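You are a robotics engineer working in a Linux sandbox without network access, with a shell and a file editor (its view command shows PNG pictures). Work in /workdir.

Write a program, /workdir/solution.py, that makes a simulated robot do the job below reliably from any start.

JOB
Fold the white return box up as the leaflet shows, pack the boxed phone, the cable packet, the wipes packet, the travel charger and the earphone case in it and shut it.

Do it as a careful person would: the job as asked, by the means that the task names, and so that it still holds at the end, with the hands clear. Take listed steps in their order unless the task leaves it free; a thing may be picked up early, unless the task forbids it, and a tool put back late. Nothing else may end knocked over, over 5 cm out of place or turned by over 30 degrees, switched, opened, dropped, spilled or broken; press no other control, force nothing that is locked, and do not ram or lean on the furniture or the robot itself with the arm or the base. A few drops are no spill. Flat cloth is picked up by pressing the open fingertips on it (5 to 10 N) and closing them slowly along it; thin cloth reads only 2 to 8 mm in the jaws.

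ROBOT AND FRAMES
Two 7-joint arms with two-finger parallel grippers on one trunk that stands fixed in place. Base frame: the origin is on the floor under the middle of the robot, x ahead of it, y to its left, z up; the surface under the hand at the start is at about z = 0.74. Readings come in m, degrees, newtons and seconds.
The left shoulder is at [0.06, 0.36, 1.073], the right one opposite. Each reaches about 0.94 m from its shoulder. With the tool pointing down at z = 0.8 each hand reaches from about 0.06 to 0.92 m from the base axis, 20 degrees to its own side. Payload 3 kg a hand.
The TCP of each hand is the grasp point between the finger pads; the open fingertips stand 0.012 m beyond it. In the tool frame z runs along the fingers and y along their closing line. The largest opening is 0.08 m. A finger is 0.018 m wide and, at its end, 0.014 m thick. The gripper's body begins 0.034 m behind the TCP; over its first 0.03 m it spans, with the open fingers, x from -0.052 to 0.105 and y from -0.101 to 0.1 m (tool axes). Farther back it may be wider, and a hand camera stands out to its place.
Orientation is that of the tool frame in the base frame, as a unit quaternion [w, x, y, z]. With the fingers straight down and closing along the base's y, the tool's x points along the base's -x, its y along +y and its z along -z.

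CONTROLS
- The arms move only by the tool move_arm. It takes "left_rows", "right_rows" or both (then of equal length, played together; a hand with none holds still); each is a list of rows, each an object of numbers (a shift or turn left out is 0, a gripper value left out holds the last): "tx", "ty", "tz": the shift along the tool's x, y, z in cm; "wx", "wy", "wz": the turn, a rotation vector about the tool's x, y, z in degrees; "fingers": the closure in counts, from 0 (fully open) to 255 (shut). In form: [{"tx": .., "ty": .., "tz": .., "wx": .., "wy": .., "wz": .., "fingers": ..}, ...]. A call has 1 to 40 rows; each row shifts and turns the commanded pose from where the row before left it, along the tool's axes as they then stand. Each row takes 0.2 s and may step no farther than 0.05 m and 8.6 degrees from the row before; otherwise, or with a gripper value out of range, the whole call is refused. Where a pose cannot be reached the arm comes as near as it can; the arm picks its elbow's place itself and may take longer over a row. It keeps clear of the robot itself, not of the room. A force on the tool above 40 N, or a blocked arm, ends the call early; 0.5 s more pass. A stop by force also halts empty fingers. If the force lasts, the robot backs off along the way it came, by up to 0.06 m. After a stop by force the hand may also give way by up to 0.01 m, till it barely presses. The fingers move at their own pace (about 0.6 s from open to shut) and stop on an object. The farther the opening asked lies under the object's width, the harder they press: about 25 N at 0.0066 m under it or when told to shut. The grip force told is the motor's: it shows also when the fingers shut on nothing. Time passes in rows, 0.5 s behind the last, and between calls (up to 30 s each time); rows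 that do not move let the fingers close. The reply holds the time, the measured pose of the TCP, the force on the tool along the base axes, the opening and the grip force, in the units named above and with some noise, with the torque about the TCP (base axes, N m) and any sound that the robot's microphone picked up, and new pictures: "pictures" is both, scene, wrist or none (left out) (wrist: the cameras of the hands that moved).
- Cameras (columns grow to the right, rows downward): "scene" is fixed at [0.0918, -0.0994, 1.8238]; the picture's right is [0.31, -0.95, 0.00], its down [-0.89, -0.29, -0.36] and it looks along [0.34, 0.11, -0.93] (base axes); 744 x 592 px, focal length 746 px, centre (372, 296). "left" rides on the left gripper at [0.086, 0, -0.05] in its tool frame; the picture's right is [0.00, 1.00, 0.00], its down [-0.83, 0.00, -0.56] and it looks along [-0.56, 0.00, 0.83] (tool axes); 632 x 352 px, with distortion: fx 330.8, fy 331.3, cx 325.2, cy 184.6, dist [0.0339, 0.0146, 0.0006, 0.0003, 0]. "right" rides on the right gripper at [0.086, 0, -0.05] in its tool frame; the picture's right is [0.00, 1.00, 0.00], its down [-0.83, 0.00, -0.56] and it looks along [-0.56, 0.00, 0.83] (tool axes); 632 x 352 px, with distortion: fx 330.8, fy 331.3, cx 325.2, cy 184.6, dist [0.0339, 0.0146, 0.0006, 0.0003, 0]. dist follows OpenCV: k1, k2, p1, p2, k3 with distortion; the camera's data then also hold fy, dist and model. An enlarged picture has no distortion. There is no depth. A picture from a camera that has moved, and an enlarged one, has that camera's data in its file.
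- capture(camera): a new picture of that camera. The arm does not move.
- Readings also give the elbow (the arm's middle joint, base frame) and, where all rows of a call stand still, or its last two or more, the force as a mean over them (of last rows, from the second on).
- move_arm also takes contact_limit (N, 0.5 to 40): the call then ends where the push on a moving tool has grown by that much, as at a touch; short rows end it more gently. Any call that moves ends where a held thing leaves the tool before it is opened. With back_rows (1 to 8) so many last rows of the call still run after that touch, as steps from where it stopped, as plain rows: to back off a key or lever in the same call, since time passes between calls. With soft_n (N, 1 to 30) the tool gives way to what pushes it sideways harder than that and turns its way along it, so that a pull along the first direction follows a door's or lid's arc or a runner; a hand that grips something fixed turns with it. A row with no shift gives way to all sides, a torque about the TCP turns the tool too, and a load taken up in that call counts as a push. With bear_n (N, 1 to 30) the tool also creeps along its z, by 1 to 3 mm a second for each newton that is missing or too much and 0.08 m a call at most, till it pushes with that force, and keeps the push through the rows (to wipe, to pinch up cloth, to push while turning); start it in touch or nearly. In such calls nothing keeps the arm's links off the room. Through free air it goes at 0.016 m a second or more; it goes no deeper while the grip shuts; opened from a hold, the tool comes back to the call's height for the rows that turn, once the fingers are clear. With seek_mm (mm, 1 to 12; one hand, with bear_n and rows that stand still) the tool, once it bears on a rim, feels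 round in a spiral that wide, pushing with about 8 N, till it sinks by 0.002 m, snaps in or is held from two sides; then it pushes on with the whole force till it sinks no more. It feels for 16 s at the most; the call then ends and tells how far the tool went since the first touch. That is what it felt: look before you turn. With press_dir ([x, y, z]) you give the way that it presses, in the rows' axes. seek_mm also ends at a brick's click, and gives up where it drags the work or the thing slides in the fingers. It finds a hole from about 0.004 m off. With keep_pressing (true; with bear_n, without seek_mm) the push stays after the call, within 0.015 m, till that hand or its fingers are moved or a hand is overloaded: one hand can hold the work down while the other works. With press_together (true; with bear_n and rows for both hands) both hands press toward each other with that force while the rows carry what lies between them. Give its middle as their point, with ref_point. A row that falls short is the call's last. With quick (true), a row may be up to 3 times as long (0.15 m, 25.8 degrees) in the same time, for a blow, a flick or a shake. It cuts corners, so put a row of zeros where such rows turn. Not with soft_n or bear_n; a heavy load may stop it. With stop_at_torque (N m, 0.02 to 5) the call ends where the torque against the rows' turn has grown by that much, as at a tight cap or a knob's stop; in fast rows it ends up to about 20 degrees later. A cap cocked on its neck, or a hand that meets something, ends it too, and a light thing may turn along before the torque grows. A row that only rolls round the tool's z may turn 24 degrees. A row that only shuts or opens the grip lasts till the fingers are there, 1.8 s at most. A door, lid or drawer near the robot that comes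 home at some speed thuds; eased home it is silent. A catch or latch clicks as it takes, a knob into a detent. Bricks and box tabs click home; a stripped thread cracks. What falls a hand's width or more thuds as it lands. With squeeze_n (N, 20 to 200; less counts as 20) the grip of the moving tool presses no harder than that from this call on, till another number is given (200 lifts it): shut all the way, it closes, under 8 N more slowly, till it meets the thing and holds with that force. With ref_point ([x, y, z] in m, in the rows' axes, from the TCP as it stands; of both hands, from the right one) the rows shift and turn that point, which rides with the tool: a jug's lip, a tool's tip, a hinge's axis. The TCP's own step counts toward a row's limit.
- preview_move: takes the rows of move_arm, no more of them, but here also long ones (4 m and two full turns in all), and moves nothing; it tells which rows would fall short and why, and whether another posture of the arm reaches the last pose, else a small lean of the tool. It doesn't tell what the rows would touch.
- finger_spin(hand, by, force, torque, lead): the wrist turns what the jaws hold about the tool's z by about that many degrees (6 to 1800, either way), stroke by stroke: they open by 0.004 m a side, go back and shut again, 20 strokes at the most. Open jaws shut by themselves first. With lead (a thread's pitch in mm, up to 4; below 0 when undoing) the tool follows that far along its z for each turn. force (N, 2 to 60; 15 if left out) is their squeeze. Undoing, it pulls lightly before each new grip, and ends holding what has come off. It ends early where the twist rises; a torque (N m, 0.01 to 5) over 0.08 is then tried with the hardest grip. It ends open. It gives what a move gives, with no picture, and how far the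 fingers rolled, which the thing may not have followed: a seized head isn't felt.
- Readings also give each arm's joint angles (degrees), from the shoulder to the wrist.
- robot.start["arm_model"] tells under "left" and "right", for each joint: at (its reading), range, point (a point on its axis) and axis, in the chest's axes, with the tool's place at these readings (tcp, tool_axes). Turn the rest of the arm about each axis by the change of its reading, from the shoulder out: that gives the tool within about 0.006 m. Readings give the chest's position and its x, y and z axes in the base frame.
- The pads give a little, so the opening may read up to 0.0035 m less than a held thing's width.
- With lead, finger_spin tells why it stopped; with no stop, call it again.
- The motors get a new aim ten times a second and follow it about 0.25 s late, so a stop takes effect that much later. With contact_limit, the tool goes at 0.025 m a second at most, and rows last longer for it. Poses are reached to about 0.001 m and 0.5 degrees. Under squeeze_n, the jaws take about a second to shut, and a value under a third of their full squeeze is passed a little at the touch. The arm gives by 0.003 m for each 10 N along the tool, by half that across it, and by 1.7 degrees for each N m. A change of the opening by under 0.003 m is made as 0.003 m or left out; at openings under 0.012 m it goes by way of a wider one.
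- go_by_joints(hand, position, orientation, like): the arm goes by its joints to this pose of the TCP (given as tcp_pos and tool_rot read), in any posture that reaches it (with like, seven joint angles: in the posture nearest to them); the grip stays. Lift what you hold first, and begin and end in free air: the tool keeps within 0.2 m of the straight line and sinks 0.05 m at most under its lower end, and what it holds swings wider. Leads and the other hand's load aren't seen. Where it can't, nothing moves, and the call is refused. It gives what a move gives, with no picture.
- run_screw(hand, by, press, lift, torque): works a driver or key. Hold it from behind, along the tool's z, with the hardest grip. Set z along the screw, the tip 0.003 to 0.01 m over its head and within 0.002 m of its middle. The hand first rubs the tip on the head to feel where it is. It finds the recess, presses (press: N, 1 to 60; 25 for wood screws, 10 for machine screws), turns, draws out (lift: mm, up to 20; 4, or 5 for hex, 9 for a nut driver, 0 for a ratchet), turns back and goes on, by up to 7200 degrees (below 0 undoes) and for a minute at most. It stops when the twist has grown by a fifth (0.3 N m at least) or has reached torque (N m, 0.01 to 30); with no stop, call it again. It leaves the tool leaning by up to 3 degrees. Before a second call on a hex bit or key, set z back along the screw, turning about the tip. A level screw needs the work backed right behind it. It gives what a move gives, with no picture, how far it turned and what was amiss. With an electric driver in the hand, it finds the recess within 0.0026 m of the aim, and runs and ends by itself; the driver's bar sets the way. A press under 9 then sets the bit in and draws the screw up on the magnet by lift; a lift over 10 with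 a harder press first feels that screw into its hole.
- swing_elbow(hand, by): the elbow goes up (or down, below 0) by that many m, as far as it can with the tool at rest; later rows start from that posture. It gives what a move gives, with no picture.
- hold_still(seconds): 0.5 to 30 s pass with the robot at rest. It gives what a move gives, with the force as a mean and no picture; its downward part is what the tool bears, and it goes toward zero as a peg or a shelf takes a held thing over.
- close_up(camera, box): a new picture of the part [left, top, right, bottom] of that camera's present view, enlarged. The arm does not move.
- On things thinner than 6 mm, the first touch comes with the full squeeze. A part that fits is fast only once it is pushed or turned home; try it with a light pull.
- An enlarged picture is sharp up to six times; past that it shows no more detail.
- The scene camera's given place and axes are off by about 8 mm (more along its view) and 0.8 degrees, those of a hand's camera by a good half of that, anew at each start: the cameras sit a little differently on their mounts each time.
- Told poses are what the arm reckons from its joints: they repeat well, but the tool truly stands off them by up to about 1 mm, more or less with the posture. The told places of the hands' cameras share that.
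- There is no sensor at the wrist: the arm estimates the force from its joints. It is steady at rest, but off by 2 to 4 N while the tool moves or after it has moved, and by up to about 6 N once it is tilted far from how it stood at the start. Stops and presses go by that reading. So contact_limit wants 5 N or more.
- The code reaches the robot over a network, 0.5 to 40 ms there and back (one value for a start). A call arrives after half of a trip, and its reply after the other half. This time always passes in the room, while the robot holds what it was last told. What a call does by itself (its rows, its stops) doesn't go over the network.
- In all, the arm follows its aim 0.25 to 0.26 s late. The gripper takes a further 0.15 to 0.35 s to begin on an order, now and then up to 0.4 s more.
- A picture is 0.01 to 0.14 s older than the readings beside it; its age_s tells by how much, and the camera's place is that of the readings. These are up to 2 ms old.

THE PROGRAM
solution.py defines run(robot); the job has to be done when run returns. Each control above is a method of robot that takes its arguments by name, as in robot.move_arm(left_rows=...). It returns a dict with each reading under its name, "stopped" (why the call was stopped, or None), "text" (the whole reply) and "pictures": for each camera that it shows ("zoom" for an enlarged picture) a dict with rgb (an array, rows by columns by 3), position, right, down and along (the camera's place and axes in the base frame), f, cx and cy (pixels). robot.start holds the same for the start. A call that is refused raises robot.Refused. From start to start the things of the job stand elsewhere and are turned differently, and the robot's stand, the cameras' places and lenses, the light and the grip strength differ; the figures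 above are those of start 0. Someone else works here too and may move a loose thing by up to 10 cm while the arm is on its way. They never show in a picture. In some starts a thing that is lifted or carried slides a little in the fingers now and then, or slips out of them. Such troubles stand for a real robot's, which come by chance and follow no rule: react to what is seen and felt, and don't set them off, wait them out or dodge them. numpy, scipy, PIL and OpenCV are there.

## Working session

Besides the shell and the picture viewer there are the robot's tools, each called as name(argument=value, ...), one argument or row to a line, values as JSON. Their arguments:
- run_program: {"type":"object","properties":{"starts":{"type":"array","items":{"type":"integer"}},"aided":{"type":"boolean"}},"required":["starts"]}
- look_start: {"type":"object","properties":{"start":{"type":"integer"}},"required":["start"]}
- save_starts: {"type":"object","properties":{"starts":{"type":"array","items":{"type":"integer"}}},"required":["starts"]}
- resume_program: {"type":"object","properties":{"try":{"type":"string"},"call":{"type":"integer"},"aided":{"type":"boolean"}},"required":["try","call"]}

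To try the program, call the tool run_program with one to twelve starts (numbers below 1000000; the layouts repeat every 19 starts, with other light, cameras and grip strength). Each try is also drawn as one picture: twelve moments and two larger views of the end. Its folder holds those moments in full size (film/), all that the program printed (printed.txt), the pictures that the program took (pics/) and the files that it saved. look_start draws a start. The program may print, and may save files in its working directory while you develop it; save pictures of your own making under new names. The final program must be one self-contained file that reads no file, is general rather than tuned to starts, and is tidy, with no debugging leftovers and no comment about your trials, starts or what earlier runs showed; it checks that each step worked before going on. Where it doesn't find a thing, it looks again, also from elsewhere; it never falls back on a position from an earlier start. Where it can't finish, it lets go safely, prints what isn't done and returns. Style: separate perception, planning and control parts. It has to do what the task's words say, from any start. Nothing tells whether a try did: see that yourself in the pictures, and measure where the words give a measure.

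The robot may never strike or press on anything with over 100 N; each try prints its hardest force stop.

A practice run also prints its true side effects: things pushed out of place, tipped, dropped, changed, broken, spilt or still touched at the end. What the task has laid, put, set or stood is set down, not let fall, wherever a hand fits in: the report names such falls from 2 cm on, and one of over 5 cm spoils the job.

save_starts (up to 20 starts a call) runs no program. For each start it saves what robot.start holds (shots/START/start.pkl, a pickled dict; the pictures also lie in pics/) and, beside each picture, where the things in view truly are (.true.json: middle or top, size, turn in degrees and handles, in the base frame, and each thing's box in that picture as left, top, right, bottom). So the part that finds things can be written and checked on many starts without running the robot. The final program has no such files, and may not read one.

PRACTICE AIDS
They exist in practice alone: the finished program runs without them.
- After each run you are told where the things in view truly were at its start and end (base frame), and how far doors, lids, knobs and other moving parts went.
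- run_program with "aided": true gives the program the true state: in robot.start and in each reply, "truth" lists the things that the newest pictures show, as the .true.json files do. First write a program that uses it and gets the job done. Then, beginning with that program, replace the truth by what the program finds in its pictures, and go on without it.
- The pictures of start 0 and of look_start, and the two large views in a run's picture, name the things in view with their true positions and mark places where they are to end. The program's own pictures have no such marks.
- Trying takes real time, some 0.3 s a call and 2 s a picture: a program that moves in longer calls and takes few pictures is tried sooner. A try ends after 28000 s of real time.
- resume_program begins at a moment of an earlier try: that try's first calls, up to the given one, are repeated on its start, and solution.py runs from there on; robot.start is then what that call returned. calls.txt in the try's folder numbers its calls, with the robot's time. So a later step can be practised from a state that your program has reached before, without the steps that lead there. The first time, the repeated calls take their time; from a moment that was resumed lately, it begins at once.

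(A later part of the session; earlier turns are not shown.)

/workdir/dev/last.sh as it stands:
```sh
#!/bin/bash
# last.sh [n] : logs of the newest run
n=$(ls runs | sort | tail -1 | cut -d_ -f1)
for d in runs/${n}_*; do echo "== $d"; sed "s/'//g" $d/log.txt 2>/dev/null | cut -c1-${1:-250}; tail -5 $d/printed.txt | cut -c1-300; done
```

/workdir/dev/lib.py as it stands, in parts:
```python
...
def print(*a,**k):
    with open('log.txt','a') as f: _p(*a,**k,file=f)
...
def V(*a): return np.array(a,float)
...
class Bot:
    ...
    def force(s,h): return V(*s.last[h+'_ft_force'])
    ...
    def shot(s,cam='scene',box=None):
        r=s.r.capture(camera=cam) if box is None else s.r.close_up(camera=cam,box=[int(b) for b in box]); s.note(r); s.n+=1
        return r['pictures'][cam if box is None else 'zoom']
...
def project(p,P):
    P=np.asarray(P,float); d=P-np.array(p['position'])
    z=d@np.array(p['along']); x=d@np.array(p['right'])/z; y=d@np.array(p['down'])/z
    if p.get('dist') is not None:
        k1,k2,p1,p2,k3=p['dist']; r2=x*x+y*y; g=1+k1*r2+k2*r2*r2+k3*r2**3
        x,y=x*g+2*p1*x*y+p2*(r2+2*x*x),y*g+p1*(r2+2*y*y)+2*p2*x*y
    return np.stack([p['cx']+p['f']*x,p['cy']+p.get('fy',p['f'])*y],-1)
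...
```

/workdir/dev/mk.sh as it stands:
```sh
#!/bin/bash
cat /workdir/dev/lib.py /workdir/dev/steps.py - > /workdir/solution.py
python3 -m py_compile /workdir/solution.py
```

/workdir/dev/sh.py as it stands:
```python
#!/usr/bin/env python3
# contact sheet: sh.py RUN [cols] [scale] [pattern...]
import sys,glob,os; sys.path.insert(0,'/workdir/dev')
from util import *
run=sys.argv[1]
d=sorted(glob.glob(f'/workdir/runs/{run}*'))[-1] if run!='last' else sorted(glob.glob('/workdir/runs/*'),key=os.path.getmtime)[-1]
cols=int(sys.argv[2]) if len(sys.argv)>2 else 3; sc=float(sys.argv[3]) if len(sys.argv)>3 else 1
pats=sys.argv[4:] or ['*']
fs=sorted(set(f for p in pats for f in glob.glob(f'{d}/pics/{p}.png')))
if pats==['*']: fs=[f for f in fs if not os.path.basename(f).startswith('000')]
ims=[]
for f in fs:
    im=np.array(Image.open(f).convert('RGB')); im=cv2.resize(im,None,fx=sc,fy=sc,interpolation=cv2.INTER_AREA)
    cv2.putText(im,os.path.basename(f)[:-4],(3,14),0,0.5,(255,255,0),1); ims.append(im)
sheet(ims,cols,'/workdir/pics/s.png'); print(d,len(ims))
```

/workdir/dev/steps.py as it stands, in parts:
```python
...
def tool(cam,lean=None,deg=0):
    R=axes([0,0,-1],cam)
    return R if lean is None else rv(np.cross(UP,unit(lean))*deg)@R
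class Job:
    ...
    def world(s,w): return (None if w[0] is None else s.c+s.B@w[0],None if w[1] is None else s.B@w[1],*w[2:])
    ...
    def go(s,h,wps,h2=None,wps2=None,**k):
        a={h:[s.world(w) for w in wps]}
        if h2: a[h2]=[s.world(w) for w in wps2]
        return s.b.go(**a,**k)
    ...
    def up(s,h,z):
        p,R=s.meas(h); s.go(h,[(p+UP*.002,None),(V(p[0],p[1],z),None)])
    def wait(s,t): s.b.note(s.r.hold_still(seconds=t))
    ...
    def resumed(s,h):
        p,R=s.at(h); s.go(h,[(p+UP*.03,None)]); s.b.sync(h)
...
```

resume_program(
  try="032_start8",
  call=121,
  aided=true,
)

```text
start 8: the program ran to its end; ended at 173 s after 20 calls; force stops 1, the hardest at 40 N; side effects: rb box lid is still touched; picture: runs/033_start8/film.png
truly, at the start (base frame, m): white return box middle [0.502, -0.014, 0.741], turned 177.0 degrees; boxed phone middle [0.452, 0.429, 0.748], turned -30.0 degrees; white return box inside top [0.502, -0.015, 0.743], turned 177.0 degrees; cable packet middle [0.37, 0.25, 0.75], turned -161.0 degrees; wipes packet middle [0.507, -0.411, 0.749], turned -101.0 degrees; travel charger middle [0.595, -0.471, 0.751], turned -32.0 degrees; earphone case middle [0.358, -0.402, 0.751], turned -89.0 degrees; white return box lid flap middle [0.484, -0.323, 0.741], turned to 0.0 degrees (shut 90.0, open 0.0); white return box lid middle [0.49, -0.225, 0.741], turned to 0.0 degrees (shut 90.0, open 0.0); white return box left lid wing middle [0.607, -0.235, 0.741], turned to 0.0 degrees (shut 90.0, open 0.0); white return box right front ear middle [0.381, 0.101, 0.741], turned to -0.0 degrees (shut 90.0, open 0.0); white return box right side middle [0.374, -0.006, 0.741], turned to 0.0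 degrees (shut 90.0, open 0.0); white return box front wall middle [0.509, 0.094, 0.741], turned to -0.0 degrees (shut 90.0, open 0.0); white return box wall top middle [0.51, 0.124, 0.741], turned to -0.0 degrees (shut 90.0, open 0.0); white return box inner wall middle [0.512, 0.153, 0.741], turned to -0.0 degrees (shut 90.0, open 0.0); white return box right lid wing middle [0.372, -0.221, 0.741], turned to 0.0 degrees (shut 90.0, open 0.0)
truly, at the end (base frame, m): white return box middle [0.502, -0.001, 0.742], turned 177.0 degrees; boxed phone middle [0.452, 0.429, 0.748], turned -30.0 degrees; white return box inside top [0.502, -0.003, 0.744], turned 177.0 degrees; cable packet middle [0.37, 0.25, 0.75], turned -161.0 degrees; earphone case middle [0.358, -0.402, 0.751], turned -89.0 degrees; white return box inner wall middle [0.507, 0.09, 0.801], turned to 71.5 degrees (shut 90.0, open 0.0); white return box lid middle [0.492, -0.212, 0.741], turned to 1.1 degrees (shut 90.0, open 0.0); white return box wall top middle [0.508, 0.113, 0.787], turned to 32.6 degrees (shut 90.0, open 0.0); white return box back wall middle [0.497, -0.11, 0.742], turned to -1.5 degrees (shut 90.0, open 0.0); white return box front wall middle [0.507, 0.097, 0.762], turned to 52.0 degrees (shut 90.0, open 0.0); white return box right front ear middle [0.431, 0.081, 0.771], turned to 88.4 degrees (shut 90.0, open 0.0); white return box left back ear middle [0.602, -0.114, 0.769], turned to 0.1 degrees (shut 90.0, open 0.0); white return box right back ear middle [0.391, -0.104, 0.769], turned to -4.4 degrees (shut 90.0, open 0.0); white return box right lid wing middle [0.375, -0.21, 0.742], turned to 0.5 degrees (shut 90.0, open 0.0); white return box left lid wing middle [0.61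, -0.221, 0.742], turned to 0.4 degrees (shut 90.0, open 0.0); white return box right side middle [0.398, 0.004, 0.769], turned to 84.3 degrees (shut 90.0, open 0.0)
truly, parts that move: white return box lid flap turns from 90 (shut) to 0 (open) degrees: 0 at the start, 0 to 0 on the way, 0 at the end; white return box lid turns from 90 (shut) to 0 (open) degrees: 0 at the start, 0 to 1.4 on the way, 1.1 at the end; white return box left lid wing turns from 90 (shut) to 0 (open) degrees: 0 at the start, 0 to 0.4 on the way, 0.4 at the end; white return box right front ear turns from 90 (shut) to 0 (open) degrees: -0 at the start, -0 to 91.8 on the way, 88.4 at the end; white return box right side turns from 90 (shut) to 0 (open) degrees: 0 at the start, 0 to 87.9 on the way, 84.3 at the end; white return box front wall turns from 90 (shut) to 0 (open) degrees: -0 at the start, -0 to 90.6 on the way, 52 at the end; white return box wall top turns from 90 (shut) to 0 (open) degrees: -0 at the start, -0 to 60 on the way, 32.6 at the end; white return box inner wall turns from 90 (shut) to 0 (open) degrees: -0 at the start, -0 to 120.9 on the way, 71.5 at the end
```

```bash
cd /workdir; dev/last.sh 230
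```

```text
== runs/033_start8
start t 157.5 p [ -0.  -72.4  34.8] F [-2.  11.6 11.9]   {inner: 116.4, front: 89.5, wall top: 43.1, r fe: 89.5, l fe: 89.5, r be: -4.4, r side: 86.3, l side: 86.3} [[0.502, -0.013, 0.742], 177.0, 0]
   w 0.0214 21.2
wait t 161.1 p [  0.1 -78.3  30.1] F [-3.   1.2  5.9]   {inner: 120.9, front: 90.5, wall top: 58.5, r be: -4.4, r side: 87.7, l side: 87.7} [[0.502, -0.013, 0.742], 177.0, 0]
   w 0.0087 25.6
60 t 163.4 p [  0.2 -78.4  30.1] F [-5.3 10.8  6.9]   {front: 90.5, inner: 120.1, wall top: 59.4, r be: -4.4, r side: 87.8, l side: 87.8} [[0.502, -0.013, 0.742], 177.0, 0]
   w 0.0087 25.8
ger_force: 0.2
right_joint angles: [-31.2, 40.2, 39.6, 138.5, -52.0, 12.0, -35.3]
right_elbow: [0.3033, -0.4459, 1.273]
left joints allow a turn about the tools z of: [280.0, -130.0]
chest position: [-0.0007, -0.0, 1.073]
chest axes: [[1.0, 0.0, 0.0006], [0.0, 1.0, 0.0001], [-0.0006, -0.0001, 1.0]]
wait t 167.0 p [  0.3 -78.5  30. ] F [-5.3 11.9  4.5]   {front: 90.5, inner: 119.8, wall top: 59.7, r be: -4.4, r side: 87.9, l side: 87.9} [[0.502, -0.013, 0.742], 177.0, 0]
   w 0.0087 25.8
80 t 169.4 p [  0.3 -78.5  29.9] F [-3.3 13.2 11.9]   {front: 90.5, inner: 119.5, wall top: 60.0, r be: -4.4, r side: 87.9, l side: 87.9} [[0.502, -0.013, 0.742], 177.0, 0]
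   w 0.0087 26.0
ger_force: 0.0
right_joint angles: [-31.2, 40.2, 39.6, 138.5, -52.0, 12.0, -35.3]
right_elbow: [0.3033, -0.4459, 1.273]
left joints allow a turn about the tools z of: [280.0, -130.0]
chest position: [-0.0009, -0.0, 1.073]
chest axes: [[1.0, 0.0, 0.0008], [0.0, 1.0, 0.0001], [-0.0008, -0.0001, 1.0]]
open t 171.6 p [  0.2 -78.2  30.6] F [0.4 5.6 0.6]   {front: 88.8, inner: 107.7, wall top: 49.4, r be: -4.4, r side: 87.8, l side: 87.8} [[0.502, -0.013, 0.742], 177.0, 0]
   w 0.04 1.0
[17] t=173.0 stopped in row 4 (right hand): the force on the tool passed its limit at 40 N (the readings are from after the stop); the commanded pose is now the measured one
failed   {front: 52.0, inner: 71.5, wall top: 32.6, back: -1.5, lid: 1.1, r be: -4.4, r side: 84.3, l side: 83.7, r fe: 88.4} [[0.502, -0.001, 0.742], 177.0, 0]
```

```bash
cd /workdir
sed -n '121,130p' runs/033_start8/calls.txt | tr '\n' ';'
dev/mk.sh <<'E'
def run(robot):
    s=Job(robot); F,L=s.F,s.L; near=-s.far*X
    def look(say):
        s.b.T={}; s.look(say,F,'scene'); print('   w',s.b.last[F+'_gripper_width'],s.b.last[F+'_finger_force'])
    try:
        s.b.cmd[F]=s.world((V(0,-.0783,.0284),tool(near)))
        s.go(F,[(None,None,.013)]+[(None,None)]*4); look('13')
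        for z in (.024,.021,.018,.015):
            s.go(F,[(V(0,-.0783,z),None)],step=.002); look('z %.3f'%z)
        s.go(F,[(None,None,0)]+[(None,None)]*4); look('pinch')
        s.go(F,[(None,None,.02)]+[(None,None)]*2); look('open')
        s.go(F,[(V(0,-.0783,.03),None)]); look('30')
        s.go(F,[(None,None,.04)]+[(None,None)]*2); look('open')
        s.up(F,.12); look('up'); s.b.shot(F)
    except RuntimeError: s.look('failed')
E
```

```text
121 157.5 s move_arm;122 157.5 s capture;123 157.5 s capture;124 157.6 s capture;125 161.1 s hold_still;126 161.1 s capture;127 161.1 s capture;128 163.4 s move_arm;129 163.4 s capture;130 163.5 s capture;
```

resume_program(
  try="033_start8",
  call=125,
  aided=true,
)

```text
start 8: the program ran to its end; ended at 175 s after 22 calls; force stops 0; side effects: rb box lid is still touched; picture: runs/034_start8/film.png
truly, at the start (base frame, m): white return box middle [0.502, -0.014, 0.741], turned 177.0 degrees; boxed phone middle [0.452, 0.429, 0.748], turned -30.0 degrees; white return box inside top [0.502, -0.015, 0.743], turned 177.0 degrees; cable packet middle [0.37, 0.25, 0.75], turned -161.0 degrees; wipes packet middle [0.507, -0.411, 0.749], turned -101.0 degrees; travel charger middle [0.595, -0.471, 0.751], turned -32.0 degrees; earphone case middle [0.358, -0.402, 0.751], turned -89.0 degrees; white return box lid flap middle [0.484, -0.323, 0.741], turned to 0.0 degrees (shut 90.0, open 0.0); white return box lid middle [0.49, -0.225, 0.741], turned to 0.0 degrees (shut 90.0, open 0.0); white return box left lid wing middle [0.607, -0.235, 0.741], turned to 0.0 degrees (shut 90.0, open 0.0); white return box right front ear middle [0.381, 0.101, 0.741], turned to -0.0 degrees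 (shut 90.0, open 0.0); white return box right side middle [0.374, -0.006, 0.741], turned to 0.0 degrees (shut 90.0, open 0.0); white return box front wall middle [0.509, 0.094, 0.741], turned to -0.0 degrees (shut 90.0, open 0.0); white return box wall top middle [0.51, 0.124, 0.741], turned to -0.0 degrees (shut 90.0, open 0.0); white return box inner wall middle [0.512, 0.153, 0.741], turned to -0.0 degrees (shut 90.0, open 0.0); white return box right lid wing middle [0.372, -0.221, 0.741], turned to 0.0 degrees (shut 90.0, open 0.0)
truly, at the end (base frame, m): white return box middle [0.502, -0.013, 0.742], turned 177.0 degrees; boxed phone middle [0.452, 0.429, 0.748], turned -30.0 degrees; white return box inside top [0.502, -0.015, 0.743], turned 177.0 degrees; cable packet middle [0.37, 0.25, 0.75], turned -161.0 degrees; earphone case middle [0.358, -0.402, 0.751], turned -89.0 degrees; white return box back wall middle [0.497, -0.121, 0.741], turned to -0.1 degrees (shut 90.0, open 0.0); white return box lid middle [0.492, -0.224, 0.741], turned to 0.1 degrees (shut 90.0, open 0.0); white return box inner wall middle [0.506, 0.076, 0.799], turned to 70.9 degrees (shut 90.0, open 0.0); white return box wall top middle [0.508, 0.101, 0.787], turned to 37.3 degrees (shut 90.0, open 0.0); white return box front wall middle [0.507, 0.085, 0.762], turned to 51.9 degrees (shut 90.0, open 0.0); white return box right front ear middle [0.431, 0.07, 0.771], turned to 87.7 degrees (shut 90.0, open 0.0); white return box left back ear middle [0.601, -0.126, 0.768], turned to 0.0 degrees (shut 90.0, open 0.0); white return box right back ear middle [0.39, -0.115, 0.768], turned to -4.4 degrees (shut 90.0, open 0.0); white return box left lid wing middle [0.609, -0.233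, 0.742], turned to 0.3 degrees (shut 90.0, open 0.0); white return box right lid wing middle [0.374, -0.222, 0.742], turned to 0.3 degrees (shut 90.0, open 0.0); white return box right side middle [0.398, -0.008, 0.768], turned to 83.8 degrees (shut 90.0, open 0.0)
truly, parts that move: white return box lid flap turns from 90 (shut) to 0 (open) degrees: 0 at the start, 0 to 0 on the way, 0 at the end; white return box lid turns from 90 (shut) to 0 (open) degrees: 0 at the start, 0 to 0.8 on the way, 0.1 at the end; white return box left lid wing turns from 90 (shut) to 0 (open) degrees: 0 at the start, 0 to 0.3 on the way, 0.3 at the end; white return box right front ear turns from 90 (shut) to 0 (open) degrees: -0 at the start, -0 to 87.7 on the way, 87.7 at the end; white return box right side turns from 90 (shut) to 0 (open) degrees: 0 at the start, 0 to 88.4 on the way, 83.8 at the end; white return box front wall turns from 90 (shut) to 0 (open) degrees: -0 at the start, -0 to 90.5 on the way, 51.9 at the end; white return box wall top turns from 90 (shut) to 0 (open) degrees: -0 at the start, -0 to 70.3 on the way, 37.3 at the end; white return box inner wall turns from 90 (shut) to 0 (open) degrees: -0 at the start, -0 to 120.9 on the way, 70.9 at the end
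```

```bash
cd /workdir; dev/last.sh 230
```

```text
== runs/034_start8
13 t 164.1 p [  0.4 -76.6  30.5] F [-2.3  6.4 -0.8]   {inner: 120.8, front: 90.4, wall top: 52.8, r be: -4.4, r side: 87.7, l side: 87.7} [[0.502, -0.013, 0.742], 177.0, 0]
   w 0.0133 1.9
z 0.024 t 165.2 p [  0.5 -76.9  25.4] F [-1.9  4.9  2.8]   {front: 90.4, inner: 120.8, wall top: 53.9, r be: -4.4, r side: 87.8, l side: 87.8} [[0.502, -0.013, 0.742], 177.0, 0]
   w 0.0133 1.5
z 0.021 t 166.1 p [  0.4 -76.9  25.2] F [-0.4  3.5  8.8]   {front: 90.4, inner: 120.3, wall top: 54.5, r be: -4.4, r side: 87.8, l side: 87.8} [[0.502, -0.013, 0.742], 177.0, 0]
   w 0.0133 1.1
z 0.018 t 167.1 p [  0.6 -76.6  24.8] F [ 1.8  1.8 15.9]   {front: 90.5, inner: 116.5, wall top: 58.1, r be: -4.4, r side: 87.9, l side: 87.9} [[0.502, -0.013, 0.741], 177.0, 0]
   w 0.013 1.1
z 0.015 t 168.0 p [  0.3 -76.1  24. ] F [ 1.7  2.9 20.9]   {front: 90.2, inner: 106.9, wall top: 67.7, r be: -4.4, r side: 88.2, l side: 88.2} [[0.502, -0.013, 0.741], 177.0, 0]
   w 0.0136 1.4
pinch t 169.9 p [  0.4 -78.2  23.8] F [ 6.6 -4.7 22. ]   {front: 90.2, inner: 109.7, wall top: 70.3, r be: -4.4, r side: 88.4, l side: 88.4} [[0.502, -0.013, 0.742], 177.0, 0]
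   w 0.009 23.3
open t 171.7 p [ -0.  -78.1  24.3] F [0.9 2.3 2.1]   {front: 89.7, inner: 106.8, wall top: 65.7, r be: -4.4, r side: 88.1, l side: 88.1} [[0.502, -0.013, 0.742], 177.0, 0]
   w 0.0205 0.7
30 t 172.4 p [ -0.1 -77.7  29.6] F [ 0.9  5.7 -4.2]   {front: 89.6, inner: 109.0, wall top: 63.0, r be: -4.4, r side: 88.0, l side: 88.0} [[0.502, -0.013, 0.744], 177.0, 1]
   w 0.0205 1.5
open t 174.0 p [ -0.3 -78.1  30. ] F [ 0.2  5.7 -1.1]   {front: 88.6, inner: 104.0, wall top: 54.1, r be: -4.4, r side: 87.9, l side: 87.9} [[0.502, -0.013, 0.742], 177.0, 0]
   w 0.04 1.1
up t 175.3 p [ -0.  -78.2 120.3] F [-0.4  0.7 -2.6]   {inner: 70.9, wall top: 37.3, front: 51.9, r fe: 87.7, r be: -4.4, r side: 83.8} [[0.502, -0.013, 0.742], 177.0, 0]
   w 0.0397 0.0
```

```bash
cd /workdir; dev/mk.sh <<'E'
def run(robot):
    s=Job(robot); F,L=s.F,s.L; near=-s.far*X
    def look(say):
        s.b.T={}; s.look(say,F,'scene'); print('   w',s.b.last[F+'_gripper_width'],s.b.last[F+'_finger_force'])
    try:
        s.b.cmd[F]=s.world((V(0,-.0783,.0284),tool(near)))
        s.go(F,[(None,None,.015)]+[(None,None)]*3)
        s.go(F,[(V(0,-.079,.020),None,.0103)]+[(None,None)]*6); look('10')
        for z in (.016,.013,.011,.009):
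            s.go(F,[(V(0,-.079,z),None)],step=.002); s.wait(1); look('z %.3f'%z)
            if s.b.force(F)[2]>33: break
        s.go(F,[(None,None,0)]+[(None,None)]*4); look('pinch')
        s.go(F,[(None,None,.04)]+[(None,None)]*2); look('open')
        s.go(F,[(V(0,-.0783,.03),None)]); look('30')
        s.up(F,.12); look('up'); s.b.shot(F)
    except RuntimeError: s.look('failed')
E
```

```text
(no output)
```

resume_program(
  try="033_start8",
  call=125,
  aided=true,
)

```text
start 8: the program ran to its end; ended at 181 s after 25 calls; force stops 0; side effects: rb box lid is still touched; picture: runs/035_start8/film.png
truly, at the start (base frame, m): white return box middle [0.502, -0.014, 0.741], turned 177.0 degrees; boxed phone middle [0.452, 0.429, 0.748], turned -30.0 degrees; white return box inside top [0.502, -0.015, 0.743], turned 177.0 degrees; cable packet middle [0.37, 0.25, 0.75], turned -161.0 degrees; wipes packet middle [0.507, -0.411, 0.749], turned -101.0 degrees; travel charger middle [0.595, -0.471, 0.751], turned -32.0 degrees; earphone case middle [0.358, -0.402, 0.751], turned -89.0 degrees; white return box lid flap middle [0.484, -0.323, 0.741], turned to 0.0 degrees (shut 90.0, open 0.0); white return box lid middle [0.49, -0.225, 0.741], turned to 0.0 degrees (shut 90.0, open 0.0); white return box left lid wing middle [0.607, -0.235, 0.741], turned to 0.0 degrees (shut 90.0, open 0.0); white return box right front ear middle [0.381, 0.101, 0.741], turned to -0.0 degrees (shut 90.0, open 0.0); white return box right side middle [0.374, -0.006, 0.741], turned to 0.0 degrees (shut 90.0, open 0.0); white return box front wall middle [0.509, 0.094, 0.741], turned to -0.0 degrees (shut 90.0, open 0.0); white return box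 wall top middle [0.51, 0.124, 0.741], turned to -0.0 degrees (shut 90.0, open 0.0); white return box inner wall middle [0.512, 0.153, 0.741], turned to -0.0 degrees (shut 90.0, open 0.0); white return box right lid wing middle [0.372, -0.221, 0.741], turned to 0.0 degrees (shut 90.0, open 0.0)
truly, at the end (base frame, m): white return box middle [0.502, -0.013, 0.742], turned 177.0 degrees; boxed phone middle [0.452, 0.429, 0.748], turned -30.0 degrees; white return box inside top [0.502, -0.015, 0.743], turned 177.0 degrees; cable packet middle [0.37, 0.25, 0.75], turned -161.0 degrees; earphone case middle [0.358, -0.402, 0.751], turned -89.0 degrees; white return box back wall middle [0.497, -0.121, 0.741], turned to -0.1 degrees (shut 90.0, open 0.0); white return box lid middle [0.492, -0.224, 0.741], turned to 0.1 degrees (shut 90.0, open 0.0); white return box inner wall middle [0.507, 0.076, 0.798], turned to 70.4 degrees (shut 90.0, open 0.0); white return box wall top middle [0.508, 0.101, 0.787], turned to 39.6 degrees (shut 90.0, open 0.0); white return box front wall middle [0.507, 0.085, 0.762], turned to 51.8 degrees (shut 90.0, open 0.0); white return box right front ear middle [0.431, 0.07, 0.771], turned to 88.1 degrees (shut 90.0, open 0.0); white return box left back ear middle [0.601, -0.126, 0.768], turned to 0.0 degrees (shut 90.0, open 0.0); white return box right back ear middle [0.39, -0.115, 0.768], turned to -4.4 degrees (shut 90.0, open 0.0); white return box left lid wing middle [0.609, -0.233, 0.742], turned to 0.3 degrees (shut 90.0, open 0.0); white return box right lid wing middle [0.374, -0.222, 0.742], turned to 0.3 degrees (shut 90.0, open 0.0); white return box right side middle [0.398, -0.008, 0.768], turned to 83.8 degrees (shut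 90.0, open 0.0)
truly, parts that move: white return box lid flap turns from 90 (shut) to 0 (open) degrees: 0 at the start, 0 to 0 on the way, 0 at the end; white return box lid turns from 90 (shut) to 0 (open) degrees: 0 at the start, 0 to 0.6 on the way, 0.1 at the end; white return box left lid wing turns from 90 (shut) to 0 (open) degrees: 0 at the start, 0 to 0.3 on the way, 0.3 at the end; white return box right front ear turns from 90 (shut) to 0 (open) degrees: -0 at the start, -0 to 88.1 on the way, 88.1 at the end; white return box right side turns from 90 (shut) to 0 (open) degrees: 0 at the start, 0 to 88.3 on the way, 83.8 at the end; white return box front wall turns from 90 (shut) to 0 (open) degrees: -0 at the start, -0 to 90.5 on the way, 51.8 at the end; white return box wall top turns from 90 (shut) to 0 (open) degrees: -0 at the start, -0 to 70.1 on the way, 39.6 at the end; white return box inner wall turns from 90 (shut) to 0 (open) degrees: -0 at the start, -0 to 120.9 on the way, 70.4 at the end
```

```bash
cd /workdir; dev/last.sh 230
```

```text
== runs/035_start8
10 t 164.9 p [  0.1 -77.2  25.2] F [ 2.4  5.9 10.8]   {front: 90.4, inner: 119.8, wall top: 56.8, r be: -4.4, r side: 87.8, l side: 87.8} [[0.502, -0.013, 0.742], 177.0, 0]
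   w 0.0112 2.8
z 0.016 t 167.4 p [ -0.1 -77.2  24.8] F [ 4.3  3.9 20.2]   {front: 90.2, inner: 116.6, wall top: 60.1, r be: -4.4, r side: 87.9, l side: 87.9} [[0.502, -0.013, 0.742], 177.0, 0]
   w 0.0115 2.8
z 0.013 t 169.8 p [ -0.3 -77.1  23.9] F [ 5.9  3.1 23.9]   {front: 89.7, inner: 107.0, wall top: 69.8, r be: -4.4, l side: 88.3, r side: 88.3} [[0.502, -0.013, 0.742], 177.0, 0]
   w 0.0118 4.8
z 0.011 t 172.1 p [ -0.3 -77.   23.9] F [ 7.4  1.7 30.2]   {front: 89.7, inner: 106.9, wall top: 69.9, r be: -4.4, l side: 88.3, r side: 88.3} [[0.502, -0.013, 0.742], 177.0, 0]
   w 0.0121 4.5
z 0.009 t 174.3 p [ -0.4 -77.   23.8] F [ 8.8 -0.2 37.3]   {front: 89.7, inner: 106.8, wall top: 70.0, r be: -4.4, l side: 88.3, r side: 88.3} [[0.502, -0.013, 0.742], 177.0, 0]
   w 0.0121 4.4
pinch t 176.2 p [ -0.6 -77.2  23.8] F [ 4.  -2.7 36. ]   {front: 89.7, inner: 107.0, wall top: 70.1, r be: -4.4, l side: 88.3, r side: 88.3} [[0.502, -0.013, 0.742], 177.0, 0]
   w 0.0112 25.5
open t 178.9 p [ -0.1 -78.2  25.2] F [1.7 3.1 0.9]   {front: 88.8, inner: 101.4, wall top: 58.9, r be: -4.4, r side: 87.6, l side: 87.6} [[0.502, -0.013, 0.741], 177.0, 0]
   w 0.0403 0.6
30 t 179.6 p [  0.6 -77.9  30.1] F [-2.6  3.1 -2.2]   {front: 88.6, inner: 101.1, wall top: 56.3, r be: -4.4, r side: 87.6, l side: 87.6} [[0.502, -0.013, 0.742], 177.0, 0]
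   w 0.0406 1.2
up t 180.9 p [  0.7 -77.7 119.8] F [-0.1  1.5 -2.7]   {inner: 70.4, wall top: 39.6, front: 51.8, r fe: 88.1, r be: -4.4, r side: 83.8} [[0.502, -0.013, 0.742], 177.0, 0]
   w 0.04 0.0
```

```bash
cd /workdir; sed -n '125,146p' runs/035_start8/calls.txt | tr '\n' ';'; dev/mk.sh <<'E'
def run(robot):
    s=Job(robot); F,L=s.F,s.L; near=-s.far*X
    s.resumed(L)
    R=tool(Y,Y,28)
    s.go(L,[(V(0,.12,.06),R),(V(.03,.045,.04),R)])
    p=s.b.shot(L)
    for x in(.057,-.057):
        uv=project(p,s.c+s.B@V(x,-.074,.004)); print(uv)
        s.b.shot(L,[max(0,uv[0]-70),max(0,uv[1]-39),min(631,uv[0]+70),min(351,uv[1]+39)])
    s.look('x',F,'scene')
E
```

```text
125 161.1 s hold_still;126 161.1 s capture;127 163.0 s move_arm;128 164.9 s move_arm;129 164.9 s capture;130 165.9 s move_arm;131 167.4 s hold_still;132 167.4 s capture;133 168.3 s move_arm;134 169.8 s hold_still;135 169.8 s capture;136 170.5 s move_arm;137 172.1 s hold_still;138 172.1 s capture;139 172.8 s move_arm;140 174.3 s hold_still;141 174.3 s capture;142 176.2 s move_arm;143 176.2 s capture;144 178.9 s move_arm;145 178.9 s capture;146 179.6 s move_arm;
```

resume_program(
  try="035_start8",
  call=142,
  aided=true,
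)

```text
start 8: the program ran to its end; ended at 179 s after 7 calls; force stops 0; side effects: rb box front is still touched; rb box inner is still touched; rb box roll is still touched; picture: runs/036_start8/film.png
truly, at the start (base frame, m): white return box middle [0.502, -0.014, 0.741], turned 177.0 degrees; boxed phone middle [0.452, 0.429, 0.748], turned -30.0 degrees; white return box inside top [0.502, -0.015, 0.743], turned 177.0 degrees; cable packet middle [0.37, 0.25, 0.75], turned -161.0 degrees; wipes packet middle [0.507, -0.411, 0.749], turned -101.0 degrees; travel charger middle [0.595, -0.471, 0.751], turned -32.0 degrees; earphone case middle [0.358, -0.402, 0.751], turned -89.0 degrees; white return box lid flap middle [0.484, -0.323, 0.741], turned to 0.0 degrees (shut 90.0, open 0.0); white return box lid middle [0.49, -0.225, 0.741], turned to 0.0 degrees (shut 90.0, open 0.0); white return box left lid wing middle [0.607, -0.235, 0.741], turned to 0.0 degrees (shut 90.0, open 0.0); white return box right front ear middle [0.381, 0.101, 0.741], turned to -0.0 degrees (shut 90.0, open 0.0); white return box right side middle [0.374, -0.006, 0.741], turned to 0.0 degrees (shut 90.0, open 0.0); white return box front wall middle [0.509, 0.094, 0.741], turned to -0.0 degrees (shut 90.0, open 0.0); white return box wall top middle [0.51, 0.124, 0.741], turned to -0.0 degrees (shut 90.0, open 0.0); white return box inner wall middle [0.512, 0.153, 0.741], turned to -0.0 degrees (shut 90.0, open 0.0); white return box right lid wing middle [0.372, -0.221, 0.741], turned to 0.0 degrees (shut 90.0, open 0.0)
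truly, at the end (base frame, m): white return box middle [0.502, -0.013, 0.742], turned 177.0 degrees; boxed phone middle [0.452, 0.429, 0.748], turned -30.0 degrees; white return box inside top [0.502, -0.015, 0.743], turned 177.0 degrees; cable packet middle [0.37, 0.25, 0.75], turned -161.0 degrees; earphone case middle [0.358, -0.402, 0.751], turned -89.0 degrees; white return box front wall middle [0.506, 0.068, 0.768], turned to 89.8 degrees (shut 90.0, open 0.0); white return box inner wall middle [0.506, 0.061, 0.771], turned to 107.7 degrees (shut 90.0, open 0.0); white return box wall top middle [0.506, 0.065, 0.796], turned to 69.9 degrees (shut 90.0, open 0.0); white return box left front ear middle [0.579, 0.061, 0.769], turned to 89.6 degrees (shut 90.0, open 0.0); white return box right front ear middle [0.433, 0.069, 0.769], turned to 89.6 degrees (shut 90.0, open 0.0); white return box back wall middle [0.497, -0.122, 0.742], turned to -0.6 degrees (shut 90.0, open 0.0); white return box right side middle [0.4, -0.008, 0.769], turned to 88.3 degrees (shut 90.0, open 0.0); white return box right back ear middle [0.393, -0.115, 0.769], turned to -4.4 degrees (shut 90.0, open 0.0); white return box left side middle [0.604, -0.018, 0.768], turned to 88.3 degrees (shut 90.0, open 0.0); white return box left back ear middle [0.599, -0.126, 0.769], turned to 0.0 degrees (shut 90.0, open 0.0); white return box lid middle [0.492, -0.224, 0.742], turned to 0.2 degrees (shut 90.0, open 0.0)
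truly, parts that move: white return box lid flap turns from 90 (shut) to 0 (open) degrees: 0 at the start, 0 to 0 on the way, 0 at the end; white return box lid turns from 90 (shut) to 0 (open) degrees: 0 at the start, 0 to 0.6 on the way, 0.2 at the end; white return box left lid wing turns from 90 (shut) to 0 (open) degrees: 0 at the start, 0 to 0.3 on the way, 0.3 at the end; white return box right front ear turns from 90 (shut) to 0 (open) degrees: -0 at the start, -0 to 89.6 on the way, 89.6 at the end; white return box right side turns from 90 (shut) to 0 (open) degrees: 0 at the start, 0 to 88.3 on the way, 88.3 at the end; white return box front wall turns from 90 (shut) to 0 (open) degrees: -0 at the start, -0 to 90.5 on the way, 89.8 at the end; white return box wall top turns from 90 (shut) to 0 (open) degrees: -0 at the start, -0 to 70.1 on the way, 69.9 at the end; white return box inner wall turns from 90 (shut) to 0 (open) degrees: -0 at the start, -0 to 120.9 on the way, 107.7 at the end
```

```bash
cd /workdir; dev/last.sh 230; python3 dev/sh.py last 2 1 '*right*' '*zoom*'
```

```text
== runs/036_start8
[368.7003 289.1773]
[190.0368 290.9103]
x t 179.4 p [ -0.6 -77.3  23.8] F [ 6.2 -1.3 36. ]   {front: 89.8, inner: 107.7, wall top: 69.9, r be: -4.4, l side: 88.3, r side: 88.3, l fe: 89.6, r fe: 89.6} [[0.502, -0.013, 0.742], 177.0, 0]
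/workdir/runs/036_start8 3
```

View /workdir/pics/s.png

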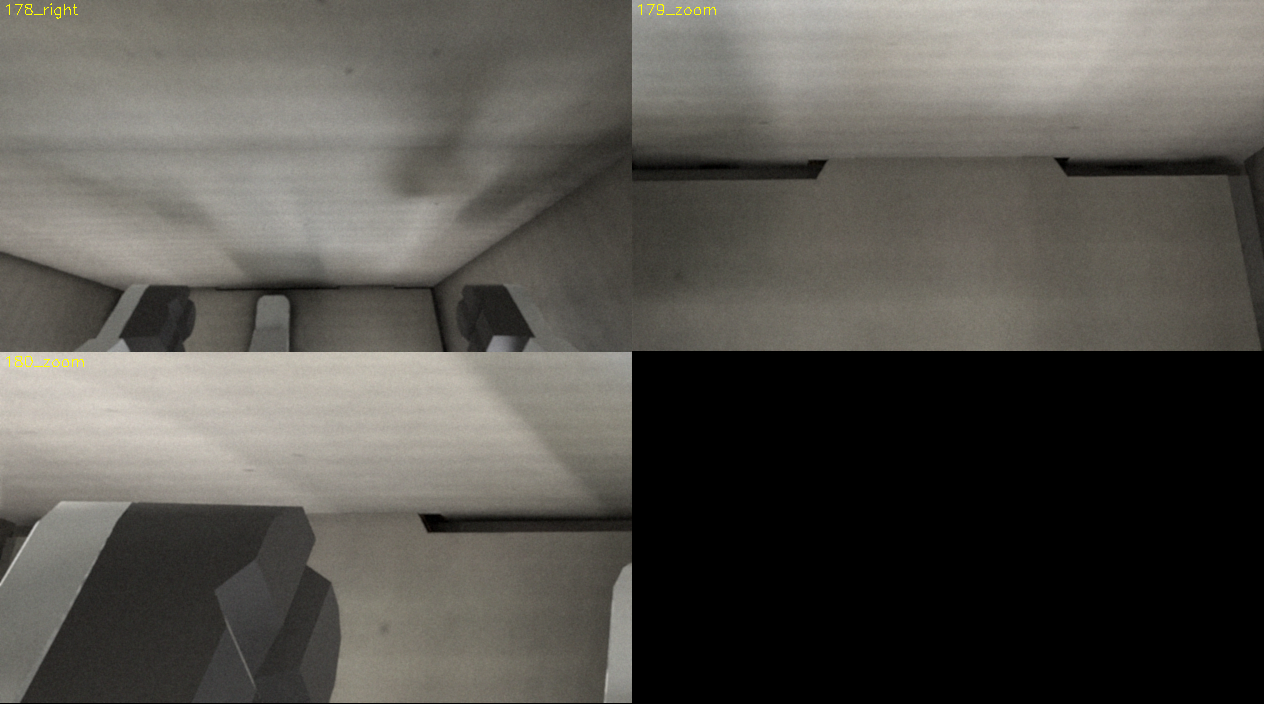

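```bash
cd /workdir
dev/mk.sh <<'E'
def run(robot):
    s=Job(robot); F,L=s.F,s.L; near=-s.far*X
    def look(say):
        s.b.T={}; s.look(say,F,'scene'); print('   w',s.b.last[F+'_gripper_width'],s.b.last[F+'_finger_force'])
    try:
        s.b.cmd[F]=s.world((V(0,-.0783,.0284),tool(near)))
        s.go(F,[(None,None,.015)]+[(None,None)]*3)
        s.go(F,[(V(0,-.079,.022),None,.0075)]+[(None,None)]*6); look('7.5')
        for z in (.016,.013,.011,.009):
            s.go(F,[(V(0,-.079,z),None)],step=.002); s.wait(1); look('z %.3f'%z); print(s.b.last['text'][:150].replace('\n','|'))
            if s.b.force(F)[2]>31: break
        s.go(F,[(None,None,.04)]+[(None,None)]*2); look('open')
        s.go(F,[(V(0,-.0783,.03),None)]); look('30')
        s.up(F,.12); look('up'); s.b.shot(F)
    except RuntimeError: s.look('failed')
E
```

```text
(no output)
```

resume_program(
  try="033_start8",
  call=125,
  aided=true,
)

```text
start 8: the program ran to its end; ended at 180 s after 23 calls; force stops 0; side effects: rb box lid is still touched; picture: runs/037_start8/film.png
truly, at the start (base frame, m): white return box middle [0.502, -0.014, 0.741], turned 177.0 degrees; boxed phone middle [0.452, 0.429, 0.748], turned -30.0 degrees; white return box inside top [0.502, -0.015, 0.743], turned 177.0 degrees; cable packet middle [0.37, 0.25, 0.75], turned -161.0 degrees; wipes packet middle [0.507, -0.411, 0.749], turned -101.0 degrees; travel charger middle [0.595, -0.471, 0.751], turned -32.0 degrees; earphone case middle [0.358, -0.402, 0.751], turned -89.0 degrees; white return box lid flap middle [0.484, -0.323, 0.741], turned to 0.0 degrees (shut 90.0, open 0.0); white return box lid middle [0.49, -0.225, 0.741], turned to 0.0 degrees (shut 90.0, open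 0.0); white return box left lid wing middle [0.607, -0.235, 0.741], turned to 0.0 degrees (shut 90.0, open 0.0); white return box right front ear middle [0.381, 0.101, 0.741], turned to -0.0 degrees (shut 90.0, open 0.0); white return box right side middle [0.374, -0.006, 0.741], turned to 0.0 degrees (shut 90.0, open 0.0); white return box front wall middle [0.509, 0.094, 0.741], turned to -0.0 degrees (shut 90.0, open 0.0); white return box wall top middle [0.51, 0.124, 0.741], turned to -0.0 degrees (shut 90.0, open 0.0); white return box inner wall middle [0.512, 0.153, 0.741], turned to -0.0 degrees (shut 90.0, open 0.0); white return box right lid wing middle [0.372, -0.221, 0.741], turned to 0.0 degrees (shut 90.0, open 0.0)
truly, at the end (base frame, m): white return box middle [0.502, -0.013, 0.742], turned 177.0 degrees; boxed phone middle [0.452, 0.429, 0.748], turned -30.0 degrees; white return box inside top [0.502, -0.015, 0.743], turned 177.0 degrees; cable packet middle [0.37, 0.25, 0.75], turned -161.0 degrees; earphone case middle [0.358, -0.402, 0.751], turned -89.0 degrees; white return box back wall middle [0.497, -0.121, 0.742], turned to -0.4 degrees (shut 90.0, open 0.0); white return box lid middle [0.492, -0.224, 0.741], turned to 0.3 degrees (shut 90.0, open 0.0); white return box wall top middle [0.506, 0.065, 0.795], turned to 80.7 degrees (shut 90.0, open 0.0); white return box inner wall middle [0.506, 0.061, 0.77], turned to 98.4 degrees (shut 90.0, open 0.0); white return box front wall middle [0.506, 0.068, 0.768], turned to 89.5 degrees (shut 90.0, open 0.0); white return box left back ear middle [0.599, -0.126, 0.768], turned to 0.0 degrees (shut 90.0, open 0.0); white return box right back ear middle [0.393, -0.115, 0.768], turned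 to -4.4 degrees (shut 90.0, open 0.0); white return box left lid wing middle [0.609, -0.233, 0.742], turned to 0.3 degrees (shut 90.0, open 0.0); white return box right lid wing middle [0.374, -0.222, 0.742], turned to 0.3 degrees (shut 90.0, open 0.0); white return box right side middle [0.4, -0.008, 0.768], turned to 88.8 degrees (shut 90.0, open 0.0); white return box left side middle [0.604, -0.018, 0.768], turned to 88.8 degrees (shut 90.0, open 0.0)
truly, parts that move: white return box lid flap turns from 90 (shut) to 0 (open) degrees: 0 at the start, 0 to 0 on the way, 0 at the end; white return box lid turns from 90 (shut) to 0 (open) degrees: 0 at the start, 0 to 1.1 on the way, 0.3 at the end; white return box left lid wing turns from 90 (shut) to 0 (open) degrees: 0 at the start, 0 to 0.3 on the way, 0.3 at the end; white return box right front ear turns from 90 (shut) to 0 (open) degrees: -0 at the start, -0 to -0 on the way, -0 at the end; white return box right side turns from 90 (shut) to 0 (open) degrees: 0 at the start, 0 to 88.8 on the way, 88.8 at the end; white return box front wall turns from 90 (shut) to 0 (open) degrees: -0 at the start, -0 to 90.5 on the way, 89.5 at the end; white return box wall top turns from 90 (shut) to 0 (open) degrees: -0 at the start, -0 to 81.4 on the way, 80.7 at the end; white return box inner wall turns from 90 (shut) to 0 (open) degrees: -0 at the start, -0 to 120.9 on the way, 98.4 at the end
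```

```bash
cd /workdir; dev/last.sh 230
```

```text
== runs/037_start8
7.5 t 165.8 p [  0.6 -77.9  25. ] F [0.9 4.5 7.2]   {front: 90.5, inner: 120.4, wall top: 58.4, r be: -4.4, r side: 87.9, l side: 87.9} [[0.502, -0.013, 0.742], 177.0, 0]
   w 0.0096 6.8
z 0.016 t 168.4 p [  0.4 -77.9  24.6] F [ 3.2  0.8 21.8]   {front: 90.4, inner: 118.8, wall top: 60.4, r be: -4.4, r side: 88.0, l side: 88.0} [[0.502, -0.013, 0.742], 177.0, 0]
   w 0.0093 6.8
t: 168.4|left_tcp_pos: [0.5052, 0.0646, 0.7646]|left_tool_rot: [0.002, 0.027, 1.0, 0.003]|left_ft_force: [-3.2, -0.6, 21.8]|left_mean force: [-3.22, -
z 0.013 t 170.8 p [  0.2 -78.1  24.2] F [ 4.9 -0.7 28.8]   {front: 90.1, inner: 113.4, wall top: 66.0, r be: -4.4, r side: 88.2, l side: 88.1} [[0.502, -0.013, 0.742], 177.0, 0]
   w 0.0096 7.5
t: 170.8|left_tcp_pos: [0.5054, 0.0647, 0.7642]|left_tool_rot: [0.004, 0.027, 1.0, 0.003]|left_ft_force: [-4.9, 0.9, 28.8]|left_mean force: [-5.14, 1.
z 0.011 t 173.1 p [ -0.  -78.1  23.6] F [ 4.8 -0.2 27.5]   {front: 89.8, inner: 106.2, wall top: 73.3, r be: -4.4, r side: 88.5, l side: 88.5} [[0.502, -0.013, 0.742], 177.0, 0]
   w 0.0099 8.6
t: 173.1|left_tcp_pos: [0.5056, 0.0647, 0.7636]|left_tool_rot: [0.004, 0.027, 1.0, 0.004]|left_ft_force: [-4.8, 0.4, 27.5]|left_mean force: [-5.9, 1.5
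[11] t=174.4 heard: click, click
z 0.009 t 175.9 p [ -0.2 -78.5  22.5] F [ 3.  -3.2 34. ]   {front: 89.6, inner: 99.0, wall top: 81.4, back: -1.4, lid: 1.1, r be: -4.4, r side: 88.8, l side: 88.8} [[0.502, -0.013, 0.742], 177.0, 0]
   w 0.0093 13.1
t: 175.9|left_tcp_pos: [0.5058, 0.0651, 0.7625]|left_tool_rot: [0.005, 0.024, 1.0, 0.005]|left_ft_force: [-2.8, 3.3, 34.0]|left_mean force: [-2.9, 3.3
open t 178.3 p [  0.3 -78.5  22.9] F [-0.1  2.  -1.8]   {front: 89.5, inner: 98.4, wall top: 80.7, r be: -4.4, r side: 88.8, l side: 88.8} [[0.502, -0.013, 0.742], 177.0, 0]
   w 0.0394 0.1
30 t 179.1 p [ -0.  -78.9  30.6] F [-1.7  1.1 -2. ]   {front: 89.5, inner: 98.4, wall top: 80.7, r be: -4.4, r side: 88.8, l side: 88.8} [[0.502, -0.013, 0.742], 177.0, 0]
   w 0.0394 0.0
up t 180.4 p [ -0.5 -78.8 120.1] F [-0.7  1.7 -2.9]   {wall top: 80.7, inner: 98.4, front: 89.5, r be: -4.4, r side: 88.8, l side: 88.8} [[0.502, -0.013, 0.742], 177.0, 0]
   w 0.0394 0.0
```

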